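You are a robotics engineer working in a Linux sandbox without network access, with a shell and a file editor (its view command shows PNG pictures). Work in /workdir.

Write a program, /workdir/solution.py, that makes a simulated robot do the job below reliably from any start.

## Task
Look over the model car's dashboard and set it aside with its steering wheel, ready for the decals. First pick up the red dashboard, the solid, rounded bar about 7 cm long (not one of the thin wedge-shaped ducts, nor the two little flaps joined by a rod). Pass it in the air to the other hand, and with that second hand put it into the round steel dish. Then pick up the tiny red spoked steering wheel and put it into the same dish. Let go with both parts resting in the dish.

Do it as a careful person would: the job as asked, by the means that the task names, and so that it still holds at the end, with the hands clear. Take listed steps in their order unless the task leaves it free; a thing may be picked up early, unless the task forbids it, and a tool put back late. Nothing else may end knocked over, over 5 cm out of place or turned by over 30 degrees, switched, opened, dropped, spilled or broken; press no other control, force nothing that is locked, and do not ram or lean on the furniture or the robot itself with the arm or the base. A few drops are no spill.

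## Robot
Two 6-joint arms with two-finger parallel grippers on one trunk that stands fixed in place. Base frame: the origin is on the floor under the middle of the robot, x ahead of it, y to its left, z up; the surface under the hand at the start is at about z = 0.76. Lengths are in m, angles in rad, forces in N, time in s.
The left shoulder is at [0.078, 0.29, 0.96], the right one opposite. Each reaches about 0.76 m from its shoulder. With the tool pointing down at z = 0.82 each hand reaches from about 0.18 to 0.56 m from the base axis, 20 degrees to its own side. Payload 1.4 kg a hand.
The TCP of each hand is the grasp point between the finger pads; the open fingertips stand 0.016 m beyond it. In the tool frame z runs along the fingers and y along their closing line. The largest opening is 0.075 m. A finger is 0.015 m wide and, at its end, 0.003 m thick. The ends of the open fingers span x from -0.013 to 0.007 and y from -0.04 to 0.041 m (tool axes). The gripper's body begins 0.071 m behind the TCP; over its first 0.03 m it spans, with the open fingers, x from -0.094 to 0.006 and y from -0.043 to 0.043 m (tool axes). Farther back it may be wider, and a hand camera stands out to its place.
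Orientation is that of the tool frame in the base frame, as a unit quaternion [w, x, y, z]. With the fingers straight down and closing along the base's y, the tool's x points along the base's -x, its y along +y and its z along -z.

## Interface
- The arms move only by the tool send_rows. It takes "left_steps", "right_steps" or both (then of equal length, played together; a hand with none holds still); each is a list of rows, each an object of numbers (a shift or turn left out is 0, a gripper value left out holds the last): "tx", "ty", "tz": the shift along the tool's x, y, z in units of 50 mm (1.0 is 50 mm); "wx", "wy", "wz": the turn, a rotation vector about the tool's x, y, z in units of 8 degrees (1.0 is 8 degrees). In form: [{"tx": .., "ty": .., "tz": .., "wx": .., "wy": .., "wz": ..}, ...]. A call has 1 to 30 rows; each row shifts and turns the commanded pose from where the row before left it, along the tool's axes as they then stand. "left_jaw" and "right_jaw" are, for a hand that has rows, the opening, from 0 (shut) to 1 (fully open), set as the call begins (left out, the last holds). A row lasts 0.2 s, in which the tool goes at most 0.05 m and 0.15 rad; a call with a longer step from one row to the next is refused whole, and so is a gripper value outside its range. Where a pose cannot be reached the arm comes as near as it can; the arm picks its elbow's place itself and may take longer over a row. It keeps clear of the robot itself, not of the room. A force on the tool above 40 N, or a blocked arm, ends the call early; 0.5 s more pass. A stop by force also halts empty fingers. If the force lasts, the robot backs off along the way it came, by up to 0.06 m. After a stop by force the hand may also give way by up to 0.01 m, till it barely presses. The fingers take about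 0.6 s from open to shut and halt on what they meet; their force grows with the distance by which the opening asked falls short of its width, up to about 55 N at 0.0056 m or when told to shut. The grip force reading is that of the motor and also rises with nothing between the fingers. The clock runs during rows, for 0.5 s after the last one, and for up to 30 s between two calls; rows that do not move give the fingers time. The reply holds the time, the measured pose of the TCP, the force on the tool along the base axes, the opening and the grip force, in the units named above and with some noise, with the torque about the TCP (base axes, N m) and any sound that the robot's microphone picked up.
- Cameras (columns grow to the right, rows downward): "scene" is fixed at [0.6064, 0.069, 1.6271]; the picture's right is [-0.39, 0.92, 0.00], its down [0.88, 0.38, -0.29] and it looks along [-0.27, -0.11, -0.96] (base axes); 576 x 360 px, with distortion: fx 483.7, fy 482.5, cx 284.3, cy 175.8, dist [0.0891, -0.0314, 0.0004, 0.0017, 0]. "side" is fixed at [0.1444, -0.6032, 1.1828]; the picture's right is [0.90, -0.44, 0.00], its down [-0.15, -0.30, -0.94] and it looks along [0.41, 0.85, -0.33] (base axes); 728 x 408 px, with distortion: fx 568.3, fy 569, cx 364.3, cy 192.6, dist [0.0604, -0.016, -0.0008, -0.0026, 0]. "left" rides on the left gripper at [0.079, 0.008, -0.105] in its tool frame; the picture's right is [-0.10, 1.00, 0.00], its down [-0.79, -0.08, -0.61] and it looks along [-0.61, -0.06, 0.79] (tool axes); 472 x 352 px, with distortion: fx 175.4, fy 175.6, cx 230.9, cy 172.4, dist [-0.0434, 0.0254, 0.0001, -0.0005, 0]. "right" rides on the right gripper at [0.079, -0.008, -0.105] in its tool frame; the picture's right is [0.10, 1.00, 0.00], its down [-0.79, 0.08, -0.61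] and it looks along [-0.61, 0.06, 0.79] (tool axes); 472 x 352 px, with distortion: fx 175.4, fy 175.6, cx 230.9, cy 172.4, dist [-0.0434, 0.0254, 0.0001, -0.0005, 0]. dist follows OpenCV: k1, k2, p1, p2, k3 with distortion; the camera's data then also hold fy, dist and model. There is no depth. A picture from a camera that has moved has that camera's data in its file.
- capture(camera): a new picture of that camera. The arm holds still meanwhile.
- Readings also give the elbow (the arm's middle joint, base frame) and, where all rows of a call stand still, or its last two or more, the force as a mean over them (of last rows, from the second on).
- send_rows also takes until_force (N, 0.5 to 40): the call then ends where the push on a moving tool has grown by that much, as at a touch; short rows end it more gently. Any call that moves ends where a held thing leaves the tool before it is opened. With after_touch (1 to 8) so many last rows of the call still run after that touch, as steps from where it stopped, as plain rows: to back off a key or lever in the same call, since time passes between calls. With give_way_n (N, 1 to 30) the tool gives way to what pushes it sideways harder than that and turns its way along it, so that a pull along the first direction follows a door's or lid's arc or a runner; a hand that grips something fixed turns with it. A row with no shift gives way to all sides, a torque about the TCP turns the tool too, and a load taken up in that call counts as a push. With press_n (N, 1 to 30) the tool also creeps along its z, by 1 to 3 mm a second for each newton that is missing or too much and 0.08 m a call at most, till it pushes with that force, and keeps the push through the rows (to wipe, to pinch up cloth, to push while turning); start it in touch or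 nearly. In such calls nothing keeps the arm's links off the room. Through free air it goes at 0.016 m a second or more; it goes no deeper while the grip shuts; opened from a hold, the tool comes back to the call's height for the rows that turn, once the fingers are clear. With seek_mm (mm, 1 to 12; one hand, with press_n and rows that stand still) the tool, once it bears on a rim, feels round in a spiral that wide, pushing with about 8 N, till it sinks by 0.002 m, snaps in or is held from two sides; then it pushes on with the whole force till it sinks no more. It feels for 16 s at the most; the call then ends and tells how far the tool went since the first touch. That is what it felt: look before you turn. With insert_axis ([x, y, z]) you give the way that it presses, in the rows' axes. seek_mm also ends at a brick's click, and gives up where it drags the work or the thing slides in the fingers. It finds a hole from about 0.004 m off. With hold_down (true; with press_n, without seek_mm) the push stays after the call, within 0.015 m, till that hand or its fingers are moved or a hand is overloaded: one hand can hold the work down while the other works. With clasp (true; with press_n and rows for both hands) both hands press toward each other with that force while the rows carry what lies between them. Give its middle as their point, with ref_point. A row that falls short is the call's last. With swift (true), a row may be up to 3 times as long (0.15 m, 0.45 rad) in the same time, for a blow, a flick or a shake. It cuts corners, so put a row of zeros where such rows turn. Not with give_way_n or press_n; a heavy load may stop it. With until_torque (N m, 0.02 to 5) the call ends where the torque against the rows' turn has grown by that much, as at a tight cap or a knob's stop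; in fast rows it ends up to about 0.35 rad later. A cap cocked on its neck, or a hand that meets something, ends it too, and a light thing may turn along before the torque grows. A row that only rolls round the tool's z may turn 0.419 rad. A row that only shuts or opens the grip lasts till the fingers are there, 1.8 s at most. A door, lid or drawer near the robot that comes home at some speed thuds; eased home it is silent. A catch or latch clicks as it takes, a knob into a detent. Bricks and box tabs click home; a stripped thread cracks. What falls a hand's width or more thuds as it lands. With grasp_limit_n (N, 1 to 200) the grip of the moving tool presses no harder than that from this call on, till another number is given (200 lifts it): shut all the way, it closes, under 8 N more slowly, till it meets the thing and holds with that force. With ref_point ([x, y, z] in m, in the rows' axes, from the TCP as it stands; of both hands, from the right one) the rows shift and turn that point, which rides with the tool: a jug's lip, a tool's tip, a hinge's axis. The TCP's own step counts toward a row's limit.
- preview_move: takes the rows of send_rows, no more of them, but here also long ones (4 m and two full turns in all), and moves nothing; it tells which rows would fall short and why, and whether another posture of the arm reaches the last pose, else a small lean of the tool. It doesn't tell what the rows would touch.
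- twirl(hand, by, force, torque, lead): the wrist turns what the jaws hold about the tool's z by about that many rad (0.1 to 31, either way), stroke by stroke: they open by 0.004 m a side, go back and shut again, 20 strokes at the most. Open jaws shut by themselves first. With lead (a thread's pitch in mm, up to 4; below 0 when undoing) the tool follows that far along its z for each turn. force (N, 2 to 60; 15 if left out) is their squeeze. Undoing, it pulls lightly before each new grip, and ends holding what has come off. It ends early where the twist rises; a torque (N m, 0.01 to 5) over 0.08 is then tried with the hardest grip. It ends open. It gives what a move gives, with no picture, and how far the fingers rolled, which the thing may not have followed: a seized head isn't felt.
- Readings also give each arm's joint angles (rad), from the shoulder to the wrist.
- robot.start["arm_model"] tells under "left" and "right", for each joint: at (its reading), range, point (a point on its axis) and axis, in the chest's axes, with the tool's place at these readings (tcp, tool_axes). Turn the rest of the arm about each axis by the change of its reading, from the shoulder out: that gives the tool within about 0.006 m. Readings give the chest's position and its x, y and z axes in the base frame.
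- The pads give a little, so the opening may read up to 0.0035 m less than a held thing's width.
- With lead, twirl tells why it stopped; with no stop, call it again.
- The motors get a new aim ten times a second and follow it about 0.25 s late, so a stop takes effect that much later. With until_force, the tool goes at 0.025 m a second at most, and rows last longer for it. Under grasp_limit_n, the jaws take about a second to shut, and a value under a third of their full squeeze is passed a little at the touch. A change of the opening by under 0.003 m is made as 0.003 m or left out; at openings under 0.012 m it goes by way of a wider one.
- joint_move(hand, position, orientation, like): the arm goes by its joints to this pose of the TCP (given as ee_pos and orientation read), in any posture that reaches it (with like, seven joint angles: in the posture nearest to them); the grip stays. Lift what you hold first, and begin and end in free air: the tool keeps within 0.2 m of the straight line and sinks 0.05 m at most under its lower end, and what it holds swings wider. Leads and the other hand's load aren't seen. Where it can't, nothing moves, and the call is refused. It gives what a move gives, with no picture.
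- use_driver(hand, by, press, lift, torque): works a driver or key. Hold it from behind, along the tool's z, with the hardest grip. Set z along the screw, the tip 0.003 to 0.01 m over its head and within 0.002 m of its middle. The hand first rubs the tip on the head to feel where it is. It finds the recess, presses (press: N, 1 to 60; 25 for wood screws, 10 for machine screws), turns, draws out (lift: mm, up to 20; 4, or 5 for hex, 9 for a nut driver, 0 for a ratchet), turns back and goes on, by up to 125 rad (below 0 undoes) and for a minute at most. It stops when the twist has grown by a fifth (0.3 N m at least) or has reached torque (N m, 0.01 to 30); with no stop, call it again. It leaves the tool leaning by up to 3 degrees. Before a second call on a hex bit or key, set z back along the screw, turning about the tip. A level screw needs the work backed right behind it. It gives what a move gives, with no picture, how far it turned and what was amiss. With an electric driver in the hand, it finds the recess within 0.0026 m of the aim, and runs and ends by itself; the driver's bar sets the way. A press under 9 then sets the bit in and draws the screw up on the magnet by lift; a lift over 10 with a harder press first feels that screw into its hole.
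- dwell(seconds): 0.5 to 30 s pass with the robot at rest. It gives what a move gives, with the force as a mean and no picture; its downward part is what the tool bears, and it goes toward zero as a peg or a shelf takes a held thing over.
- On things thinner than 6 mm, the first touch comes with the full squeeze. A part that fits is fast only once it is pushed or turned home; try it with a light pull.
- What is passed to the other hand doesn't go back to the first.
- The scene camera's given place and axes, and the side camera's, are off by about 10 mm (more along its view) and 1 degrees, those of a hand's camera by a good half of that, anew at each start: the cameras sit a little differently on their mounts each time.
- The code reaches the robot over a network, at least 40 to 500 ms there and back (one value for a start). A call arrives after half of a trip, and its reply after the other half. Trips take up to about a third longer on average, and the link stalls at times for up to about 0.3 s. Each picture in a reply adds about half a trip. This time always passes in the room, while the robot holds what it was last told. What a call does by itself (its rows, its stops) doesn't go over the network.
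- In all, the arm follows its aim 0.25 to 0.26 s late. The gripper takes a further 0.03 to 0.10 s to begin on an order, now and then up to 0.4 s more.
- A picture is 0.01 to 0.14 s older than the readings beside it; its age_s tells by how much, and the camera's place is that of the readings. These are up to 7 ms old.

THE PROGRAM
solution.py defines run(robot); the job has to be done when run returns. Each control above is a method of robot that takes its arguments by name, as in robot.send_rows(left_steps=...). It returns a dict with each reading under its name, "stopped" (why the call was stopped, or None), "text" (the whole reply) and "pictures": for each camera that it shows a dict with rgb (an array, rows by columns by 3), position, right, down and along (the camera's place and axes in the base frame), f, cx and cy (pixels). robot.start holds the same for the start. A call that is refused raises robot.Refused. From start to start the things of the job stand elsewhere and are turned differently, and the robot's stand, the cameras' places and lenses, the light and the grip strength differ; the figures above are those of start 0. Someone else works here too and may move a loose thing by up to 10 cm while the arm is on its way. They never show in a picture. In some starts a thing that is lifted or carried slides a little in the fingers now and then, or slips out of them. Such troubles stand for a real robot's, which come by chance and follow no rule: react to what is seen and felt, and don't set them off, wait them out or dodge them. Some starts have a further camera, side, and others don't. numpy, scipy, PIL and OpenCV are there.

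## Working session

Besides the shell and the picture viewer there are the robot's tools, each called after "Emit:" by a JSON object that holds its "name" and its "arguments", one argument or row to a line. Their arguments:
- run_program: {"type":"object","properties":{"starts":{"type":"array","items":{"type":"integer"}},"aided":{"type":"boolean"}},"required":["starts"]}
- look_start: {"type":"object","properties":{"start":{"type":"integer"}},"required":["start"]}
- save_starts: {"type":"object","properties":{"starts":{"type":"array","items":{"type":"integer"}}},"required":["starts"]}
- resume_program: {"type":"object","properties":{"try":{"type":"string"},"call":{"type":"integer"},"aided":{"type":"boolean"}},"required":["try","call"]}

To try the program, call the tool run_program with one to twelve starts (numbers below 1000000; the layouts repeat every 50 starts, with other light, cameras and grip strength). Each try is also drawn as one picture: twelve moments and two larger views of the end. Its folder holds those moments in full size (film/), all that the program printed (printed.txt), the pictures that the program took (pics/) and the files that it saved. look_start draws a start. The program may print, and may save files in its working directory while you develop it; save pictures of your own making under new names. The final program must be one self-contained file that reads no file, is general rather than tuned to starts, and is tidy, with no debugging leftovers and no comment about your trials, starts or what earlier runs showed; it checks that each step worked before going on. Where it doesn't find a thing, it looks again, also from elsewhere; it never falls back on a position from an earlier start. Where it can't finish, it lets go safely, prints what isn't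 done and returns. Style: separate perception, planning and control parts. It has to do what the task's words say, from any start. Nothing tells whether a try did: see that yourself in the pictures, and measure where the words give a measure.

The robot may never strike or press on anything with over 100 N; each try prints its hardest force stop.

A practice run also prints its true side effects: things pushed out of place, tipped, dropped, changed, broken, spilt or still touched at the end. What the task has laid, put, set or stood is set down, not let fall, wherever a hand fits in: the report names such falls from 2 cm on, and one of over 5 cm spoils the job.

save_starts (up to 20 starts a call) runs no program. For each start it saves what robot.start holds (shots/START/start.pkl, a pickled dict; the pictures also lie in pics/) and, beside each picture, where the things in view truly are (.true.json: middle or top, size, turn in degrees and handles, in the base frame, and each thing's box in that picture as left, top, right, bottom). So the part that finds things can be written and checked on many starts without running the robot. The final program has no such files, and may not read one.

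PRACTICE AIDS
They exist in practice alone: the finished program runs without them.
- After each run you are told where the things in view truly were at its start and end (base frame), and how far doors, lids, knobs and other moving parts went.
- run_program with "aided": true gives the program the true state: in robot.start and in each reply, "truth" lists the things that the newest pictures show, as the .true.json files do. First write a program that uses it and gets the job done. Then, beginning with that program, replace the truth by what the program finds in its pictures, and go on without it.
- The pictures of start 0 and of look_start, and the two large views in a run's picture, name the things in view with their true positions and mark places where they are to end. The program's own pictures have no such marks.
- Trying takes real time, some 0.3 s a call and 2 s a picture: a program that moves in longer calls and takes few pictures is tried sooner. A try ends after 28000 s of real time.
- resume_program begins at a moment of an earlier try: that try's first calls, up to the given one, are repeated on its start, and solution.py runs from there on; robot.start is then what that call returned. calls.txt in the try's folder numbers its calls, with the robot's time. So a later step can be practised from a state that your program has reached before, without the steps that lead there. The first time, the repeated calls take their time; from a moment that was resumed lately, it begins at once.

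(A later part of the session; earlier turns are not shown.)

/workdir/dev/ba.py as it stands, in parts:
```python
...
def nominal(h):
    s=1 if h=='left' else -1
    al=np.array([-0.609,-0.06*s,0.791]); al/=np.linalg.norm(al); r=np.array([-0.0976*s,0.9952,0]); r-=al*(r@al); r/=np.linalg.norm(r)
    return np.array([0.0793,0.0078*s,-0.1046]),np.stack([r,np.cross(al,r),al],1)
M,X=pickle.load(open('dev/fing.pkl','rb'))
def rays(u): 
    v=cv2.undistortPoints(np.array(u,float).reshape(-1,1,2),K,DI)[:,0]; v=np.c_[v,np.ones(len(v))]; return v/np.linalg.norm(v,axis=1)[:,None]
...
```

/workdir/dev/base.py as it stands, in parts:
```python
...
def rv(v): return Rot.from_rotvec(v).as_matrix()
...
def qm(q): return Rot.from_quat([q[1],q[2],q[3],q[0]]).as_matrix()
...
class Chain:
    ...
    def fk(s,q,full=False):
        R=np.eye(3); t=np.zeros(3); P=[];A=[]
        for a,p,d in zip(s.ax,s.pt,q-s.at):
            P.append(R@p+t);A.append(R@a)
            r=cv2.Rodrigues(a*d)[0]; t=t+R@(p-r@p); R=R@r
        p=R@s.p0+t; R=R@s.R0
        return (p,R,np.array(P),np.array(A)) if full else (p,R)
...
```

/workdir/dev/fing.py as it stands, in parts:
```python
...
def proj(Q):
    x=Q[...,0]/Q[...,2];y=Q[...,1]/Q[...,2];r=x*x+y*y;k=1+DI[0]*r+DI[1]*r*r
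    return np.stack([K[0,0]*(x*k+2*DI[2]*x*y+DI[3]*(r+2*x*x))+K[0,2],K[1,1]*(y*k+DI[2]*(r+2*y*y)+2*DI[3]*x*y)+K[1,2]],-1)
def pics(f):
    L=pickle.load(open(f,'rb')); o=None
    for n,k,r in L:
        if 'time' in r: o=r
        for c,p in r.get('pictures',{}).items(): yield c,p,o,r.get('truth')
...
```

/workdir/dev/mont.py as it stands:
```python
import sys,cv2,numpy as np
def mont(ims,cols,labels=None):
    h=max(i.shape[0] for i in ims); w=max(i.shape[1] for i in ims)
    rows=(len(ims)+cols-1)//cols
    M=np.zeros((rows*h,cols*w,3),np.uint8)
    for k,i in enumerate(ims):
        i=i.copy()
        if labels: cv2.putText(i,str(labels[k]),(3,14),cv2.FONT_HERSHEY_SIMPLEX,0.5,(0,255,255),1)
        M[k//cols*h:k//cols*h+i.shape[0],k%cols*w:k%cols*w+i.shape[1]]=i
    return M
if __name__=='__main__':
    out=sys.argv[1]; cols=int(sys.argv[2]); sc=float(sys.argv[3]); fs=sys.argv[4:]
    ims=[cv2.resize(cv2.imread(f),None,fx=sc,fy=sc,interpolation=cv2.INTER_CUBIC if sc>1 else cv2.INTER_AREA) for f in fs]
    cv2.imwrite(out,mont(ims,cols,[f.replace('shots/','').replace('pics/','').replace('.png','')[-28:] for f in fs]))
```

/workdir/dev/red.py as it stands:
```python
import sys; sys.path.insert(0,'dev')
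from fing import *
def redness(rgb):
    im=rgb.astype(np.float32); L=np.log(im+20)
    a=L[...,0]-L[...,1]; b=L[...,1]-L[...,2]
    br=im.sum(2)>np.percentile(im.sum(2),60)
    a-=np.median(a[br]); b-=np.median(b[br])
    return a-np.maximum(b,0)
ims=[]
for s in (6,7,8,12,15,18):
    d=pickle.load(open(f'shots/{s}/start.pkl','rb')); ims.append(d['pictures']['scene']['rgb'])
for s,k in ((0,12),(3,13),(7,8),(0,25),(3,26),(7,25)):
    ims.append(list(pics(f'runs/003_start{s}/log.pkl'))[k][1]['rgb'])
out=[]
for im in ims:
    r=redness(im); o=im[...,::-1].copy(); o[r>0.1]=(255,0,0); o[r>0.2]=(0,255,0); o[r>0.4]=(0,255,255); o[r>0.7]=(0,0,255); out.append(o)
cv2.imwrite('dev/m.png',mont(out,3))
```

View /workdir/dev/m.png

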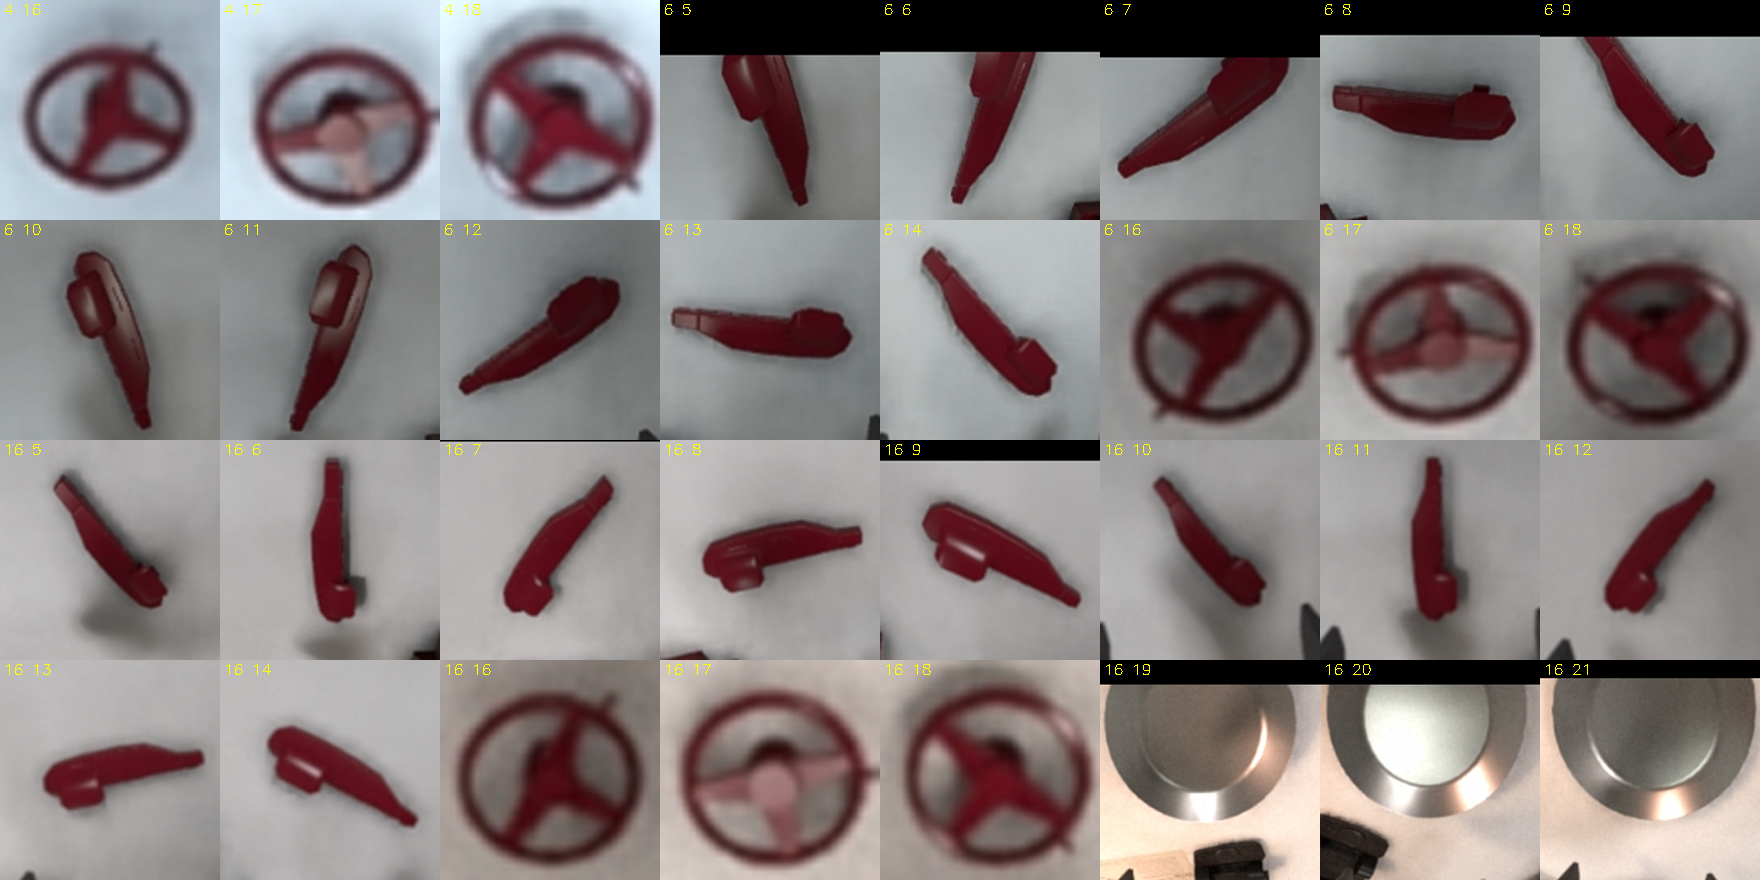

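```bash
cd /workdir; cat > dev/ba2.py <<'E'
import sys; sys.path.insert(0,'dev')
from fing import *
exec(open('dev/ba.py').read().split('for s in (0,3,7)')[0])
exec('def redness'+open('dev/red.py').read().split('def redness')[1].split('ims=[]')[0])
def gproj(p,P):
    R=np.stack([p['right'],p['down'],p['along']],1); Kk=np.array([[p['f'],0,p['cx']],[0,p['fy'],p['cy']],[0,0,1]])
    return cv2.projectPoints((P-p['position'])@R,np.zeros(3),np.zeros(3),Kk,np.array(p['dist'],float))[0][:,0]
for run,s in ((3,0),(3,7),(4,4),(4,6),(4,16)):
    A=list(pics(f'runs/00{run}_start{s}/log.pkl')); T={}
    for a in A:
        for t in a[3]: T[t['name']]=t
    def off(n,d): t=T[n]; return np.array(t['centre'])+rv([0,0,np.radians(t['yaw'])])@d
    for h in('left','right'):
        V=[]
        for c,p,o,tr in A[4:]:
            if c==h and o[c+'_width']>0.07:
                t,R=nominal(c); x=X[(s,c)]; v=dict(t=t+x[:3],C=rv(x[3:])@R,p=np.array(o[c+'_ee_pos']),R=qm(o[c+'_orientation']),q=o[c+'_joint angles'])
                m=np.zeros((352,472),np.uint8)
                for sg in(1,-1):
                    P=np.array([[.006,.0375,.016],[.006,.041,.016],[.006,.07,-.06],[-.06,.0375,-.05],[-.008,.0375,.016]])*[1,sg,1]
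                    cv2.fillConvexPoly(m,cv2.convexHull(proj((P-v['t'])@v['C']).astype(np.int32)),1)
                m[240:]=1;m[0]=1;m[:,0]=1;m[:,-1]=1; m=cv2.dilate(m,np.ones((5,5)))
                n,lab,st,cen=cv2.connectedComponentsWithStats((cv2.GaussianBlur(redness(p['rgb']),(0,0),.8)>0.12).astype(np.uint8)); B=[]
                for i in range(1,n):
                    if st[i,4]>8 and not m[lab==i].any():
                        yy,xx=np.nonzero(lab==i); r=rays(np.c_[xx,yy]); d=r@(v['R']@v['C']).T; w=(r[:,2]/np.maximum(-d[:,2],.05))**3
                        H=(v['p']+v['R']@v['t'])[2]-.765; rr=((r/np.maximum(-d[:,2:],.05))*w[:,None]).sum(0)
                        B.append((rr/np.linalg.norm(rr),w.sum()*(H/175.5)**2))
                v['m']=[]
                for k,(n,lo,hi) in enumerate((('red steering wheel',.8e-4,6e-4),('red dashboard',6e-4,20e-4),('red cabin tub',40e-4,110e-4))):
                    d=(T[n]['centre']-v['p']-v['R']@v['t'])@v['R']@v['C']; d/=np.linalg.norm(d)
                    c_=[(r@d,r) for r,a in B if lo<a<hi and r@d>np.cos(.12)]
                    if c_: v['m'].append((k,max(c_,key=lambda a:a[0])[1]))
                V.append(v)
        out=[]
        for model in ('tool','base','joint'):
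            ch=Chain(pickle.load(open(f'shots/{s}/start.pkl','rb')),h)
            def res(z):
                Lm=[off('red steering wheel',[0,0,.001]),off('red dashboard',[z[9],z[10],0]),off('red cabin tub',[z[11],z[12],0])]; o=[]
                for v in V:
                    if model=='tool': R=v['R']@rv(z[3:6]); p=v['p']+z[:3]+R@z[6:9]*.1
                    elif model=='base': R=rv(z[3:6])@v['R']; p=v['p']+z[:3]+R@z[6:9]*.1
                    else:
                        q=np.array(v['q'])[[0,1,3,4,5,6]]; a,Ra=ch.fk(q); b,Rb=ch.fk(q+z[3:9]); R=Rb@Ra.T@v['R']; p=v['p']+b-a+R@z[:3]*10
                    for k,r in v['m']:
                        d=(Lm[k]-p-R@v['t'])@R@v['C']; o.append((d-r*np.linalg.norm(d))/0.002)
                return np.concatenate(o+[z[:3]/.006,z[3:9]/.06,z[9:]/.005])
            o=least_squares(res,np.zeros(13),x_scale=.01); z=o.x
            print(s,h[0],model,(len(o.fun)-13)//3,'rms mm',(np.sqrt(np.mean(o.fun[:-13]**2)*3)*2).round(1),'dp',(z[:3]*1000*(10 if model=='joint' else 1)).round(1),'rot',np.degrees(z[3:9] if model=='joint' else z[3:6]).round(1),(z[6:9]*100).round(1) if model!='joint' else '',(z[9:11]*1000).round(1))
E
time python3 dev/ba2.py
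```

```text
0 l tool 15 rms mm 1.0 dp [ 1.3 -1.3  1.8] rot [ 0.3 -1.8 -1.9] [ 3.8 -0.7 -1.4] [-2.2  0.6]
0 l base 15 rms mm 0.9 dp [-4.4 -2.9  1. ] rot [-0.6 -2.1  2.3] [-0.1  0.3 -0.9] [-1.5  1.1]
0 l joint 15 rms mm 1.1 dp [  0.6   1.5 -11.4] rot [ 0.5  0.6  0.7 -2.   0.5  1.8]  [-4.   0.7]
0 r tool 8 rms mm 1.1 dp [-0.1 -6.1 -1.6] rot [-0.4 -0.6  4.8] [1.6 0.6 0.1] [-5.2 -2.7]
0 r base 8 rms mm 1.0 dp [-2.  -3.4  2.3] rot [-1.8 -0.1 -5.4] [ 1.1  1.6 -2.8] [-5.4  2.2]
0 r joint 8 rms mm 1.0 dp [ 2.5  0.9 -3.8] rot [-0.3 -0.5  0.2  0.9  1.8  4.4]  [-4.2 -0.8]
7 l tool 13 rms mm 0.7 dp [-1.3  2.1 -0.4] rot [ 0.4 -0.7 -4.6] [ 2.4 -1.5 -1. ] [-0.9 -1.9]
7 l base 13 rms mm 0.8 dp [-2.9  1.1 -0.1] rot [ 0.  -0.5  5.2] [ 1.3 -2.4 -1.1] [ 0.1 -2. ]
7 l joint 13 rms mm 0.8 dp [ 1.   1.1 -8.1] rot [-0.2  0.7  0.3 -0.6 -0.   4.6]  [-0.7 -1.2]
7 r tool 10 rms mm 1.3 dp [-0.1 -0.9 -4.4] rot [ 0.5  0.  -0.8] [ 1.9 -0.2 -0.8] [-2.2  0.4]
7 r base 10 rms mm 1.4 dp [-0.8  0.8 -3. ] rot [-1.2 -0.7  1. ] [ 1.6 -1.4 -1.5] [-0.6  0.9]
7 r joint 10 rms mm 1.1 dp [-0.8 -2.  -0.9] rot [ 0.2  1.8 -1.2  0.4 -0.2 -0.5]  [-2.9  1.3]
4 l tool 10 rms mm 0.7 dp [-0.5  0.6 -1. ] rot [-0.2 -0.5 -2.7] [ 0.9 -0.9 -1.6] [-2.2 -0.7]
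4 l base 10 rms mm 0.7 dp [-0.5  0.3 -1.5] rot [-0.3  0.6  3.2] [ 0.5 -0.7 -1.7] [-1.7 -0.5]
4 l joint 10 rms mm 0.6 dp [ 0.9  0.7 -4.3] rot [ 0.1  0.2 -0.   0.3  0.4  2.4]  [-2.1 -1.8]
4 r tool 8 rms mm 2.5 dp [ 3.4 10.8  6. ] rot [-0.  -2.2 -5.3] [ 2.6 -2.   7.9] [-0.4  0.7]
4 r base 8 rms mm 1.1 dp [0.8 6.3 2.6] rot [ 2.3 -1.1  5.5] [-1.9 -3.3  1.3] [-1.7 -4. ]
4 r joint 8 rms mm 1.1 dp [-1.1  1.4  2.3] rot [ 0.5 -0.7  0.6 -1.6 -1.1 -5.3]  [ 0.1 -2.9]
6 l tool 7 rms mm 0.6 dp [ 0.1 -0.9 -1.5] rot [-0.3 -0.2 -2.7] [-1.1 -1.7  2.4] [-3.5  0. ]
6 l base 7 rms mm 0.6 dp [ 0.1 -0.9 -1.9] rot [-0.2  0.2  2.9] [-1.3 -1.5  2.5] [-3.5 -0.2]
6 l joint 7 rms mm 0.4 dp [-2.6  0.3  4.4] rot [-0.   1.1 -0.6 -0.5 -0.4  2.4]  [-2.4  1.6]
6 r tool 6 rms mm 0.8 dp [-0.1 -0.1  0.9] rot [-1.5 -0.5 -1.9] [ 1.7 -3.1  0.2] [ 0.9 -1.1]
6 r base 6 rms mm 0.6 dp [ 0.2 -0.6 -1.2] rot [ 1.  -0.   2.5] [ 0.  -2.1  1.9] [ 0.2 -1.6]
6 r joint 6 rms mm 0.5 dp [-0.2  1.4  3.2] rot [-0.8  0.4 -0.4  0.2 -1.5 -3.2]  [-0.  -1.9]
16 l tool 11 rms mm 1.3 dp [-2.8  9.2 -5. ] rot [-0.5  2.7 -1.6] [ 0.1 -2.5 -1.7] [-0.4  2.2]
16 l base 11 rms mm 1.2 dp [-1.8  7.  -4.3] rot [2.9 2.4 2.4] [ 1.5 -2.2 -0.7] [-0.7  3. ]
16 l joint 11 rms mm 0.7 dp [-2.4 -1.7  2.9] rot [-1.   1.2  0.2  1.   0.5  1.6]  [3.9 4.6]
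16 r tool 9 rms mm 1.2 dp [2.4 3.1 0.6] rot [-0.2 -1.1 -0.5] [ 0.7 -0.3  2.2] [-3.4  3. ]
16 r base 9 rms mm 0.7 dp [ 1.2  1.8 -1.3] rot [ 0.8 -0.7  0.6] [-1.3 -0.2 -1.2] [-2.5  3. ]
16 r joint 9 rms mm 0.8 dp [-0.8  0.2 -4.6] rot [ 0.1  0.3  0.2 -1.2 -0.2 -0.5]  [-2.3  2.3]
real	0m3.688s
user	0m3.645s
sys	0m0.228s
```

```bash
cd /workdir; cat > dev/geo.py <<'E'
import sys,json; sys.path.insert(0,'dev')
from fing import *
exec('def redness'+open('dev/red.py').read().split('def redness')[1].split('ims=[]')[0])
def gproj(p,P):
    R=np.stack([p['right'],p['down'],p['along']],1); Q=(P-p['position'])@R; D=p['dist']
    x=Q[...,0]/Q[...,2];y=Q[...,1]/Q[...,2];r=np.minimum(x*x+y*y,2.5);k=1+D[0]*r+D[1]*r*r
    return np.stack([p['f']*x*k+p['cx'],p['fy']*y*k+p['cy']],-1).astype(np.float32)
acc=[];maps=[]
for s in range(20):
    d=pickle.load(open(f'shots/{s}/start.pkl','rb')); p=d['pictures']['scene']; T={t['name']:t for t in json.load(open(f'shots/{s}/pics/000_scene.true.json'))['things']}
    t=T['red dashboard']; R=rv([0,0,np.radians(t['yaw'])]); c=np.array(t['centre'])
    for it in range(3):
        X,Y=np.meshgrid(np.arange(-450,450)*1e-4,np.arange(200,-200,-1)*1e-4); P=c+np.stack([X,Y,0*X],-1)@R.T
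        im=cv2.remap(p['rgb'],gproj(p,P),None,cv2.INTER_CUBIC); m=redness(im)>.2
        c=c+R@[X[m].mean()+.0027,Y[m].mean()+.0008,0]
    acc.append(im/np.median(im.reshape(-1,3),0)*200)
    off=np.array(T['steel tweezers']['centre'])-[0.556,-0.25,0.764]+c-t['centre']
    Y,X=np.meshgrid(np.arange(0.7,-0.8,-1/600),np.arange(1.1,0.1,-1/600)); P=np.stack([X,Y,0*X+.76],-1)+off
    m=cv2.remap(p['rgb'].astype(np.float32),gproj(p,P),None,cv2.INTER_LINEAR,borderValue=(np.nan,)*3); maps.append(m)
a=np.clip(np.median(acc,0),0,255).astype(np.uint8)[...,::-1].copy()
for i in range(50,900,100): cv2.line(a,(i,0),(i,400),(255,0,0),1); cv2.putText(a,str((i-450)//10),(i,14),0,.5,(255,0,0))
for i in range(0,400,50): cv2.line(a,(0,i),(900,i),(255,0,0),1)
m=np.nan_to_num(np.nanmedian(maps,0)).astype(np.uint8)[...,::-1].copy()
for i in range(0,900,60): cv2.line(m,(i,0),(i,600),(255,0,0),1); cv2.putText(m,'%.1f'%(.7-i/600),(i,590),0,.4,(0,255,255))
for i in range(0,600,60): cv2.line(m,(0,i),(900,i),(255,0,0),1); cv2.putText(m,'%.1f'%(1.1-i/600),(0,i),0,.4,(0,255,255))
sd=mont([cv2.resize(cv2.imread(f'shots/{s}/pics/000_side.png'),(440,247)) for s in (1,10,11,12,13,17,18,19)],2,[1,10,11,12,13,17,18,19])
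cv2.imwrite('dev/m.png',mont([np.vstack([a,m[:,:900]]),sd],2))
E
python3 dev/geo.py 2>&1 | tail -3
```

```text
  a=np.clip(np.median(acc,0),0,255).astype(np.uint8)[...,::-1].copy()
/workdir/dev/geo.py:23: RuntimeWarning: All-NaN slice encountered
  m=np.nan_to_num(np.nanmedian(maps,0)).astype(np.uint8)[...,::-1].copy()
```

View /workdir/dev/m.png

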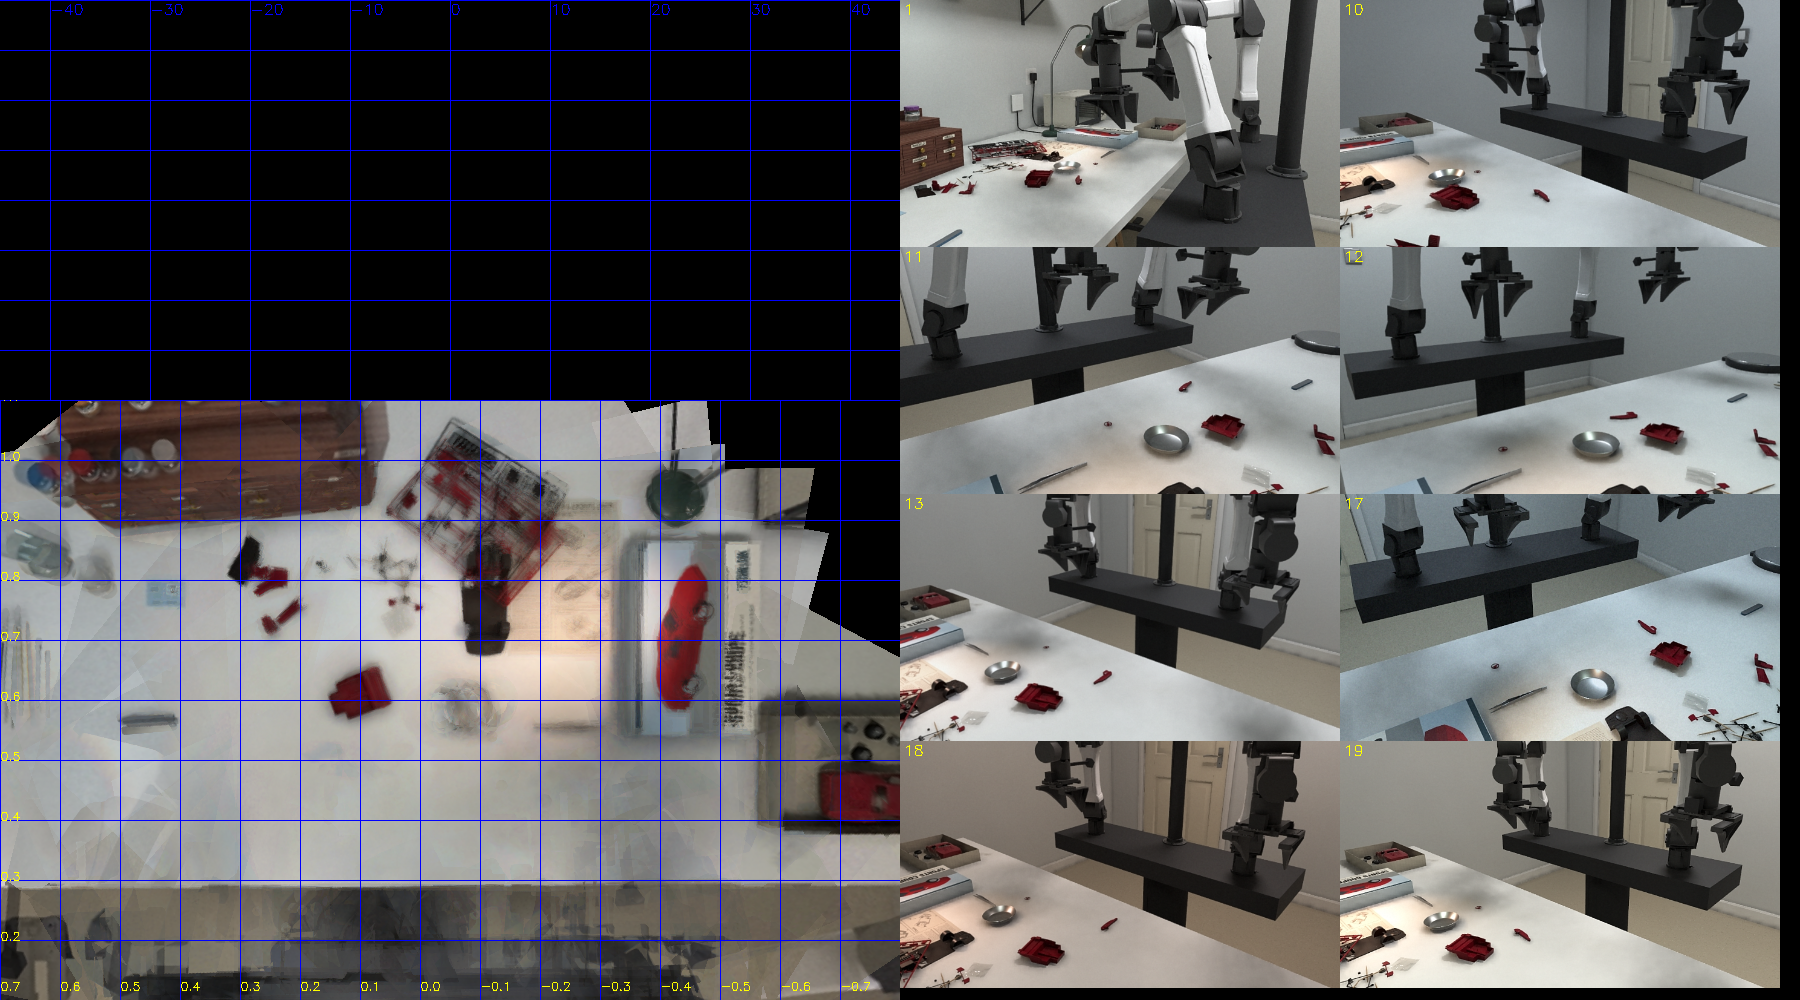

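```bash
cd /workdir; sed -i 's/np.median(acc,0)/np.nanmedian(acc,0)/; /^m=np.nan_to_num/,$d' dev/geo.py; cat >> dev/geo.py <<'E'
exec(open('dev/ba.py').read().split('for s in (0,3,7)')[0])
ims=[]
for s in (0,3,7):
  A=list(pics(f'runs/003_start{s}/log.pkl'))
  for c,p,o,_ in A[-4:-2]:
    g='left' if c=='right' else 'right'; t,C=nominal(c); x=X[(s,c)]; t=t+x[:3]; C=rv(x[3:])@C
    Rc,pc,Rg,pg=qm(o[c+'_orientation']),np.array(o[c+'_ee_pos']),qm(o[g+'_orientation']),np.array(o[g+'_ee_pos'])
    cam=Rg.T@(pc+Rc@t-pg); y=np.sign(cam[1])*o[g+'_width']/2
    Z,Xx=np.meshgrid(np.arange(-.07,.03,1/4500),np.arange(-.07,.02,1/4500)); P=np.stack([Xx,0*Z+y,Z],-1)
    im=cv2.remap(p['rgb'],proj((P-cam)@Rg.T@Rc@C).astype(np.float32),None,cv2.INTER_CUBIC)[...,::-1]; im=(255*(im/255.)**.6).astype(np.uint8).copy()
    for i in range(0,450,45): cv2.line(im,(i,0),(i,450),(255,0,0) if i!=315 else (0,0,255),1); cv2.line(im,(0,i),(450,i),(255,0,0) if i!=315 else (0,0,255),1)
    ims.append(im[:400,:450])
cv2.imwrite('dev/m.png',np.vstack([np.hstack([a,ims[0],ims[1]]),np.hstack(ims[2:])]))
E
python3 dev/geo.py 2>&1 | tail -1
```

```text
  acc.append(im/np.median(im.reshape(-1,3),0)*200)
```

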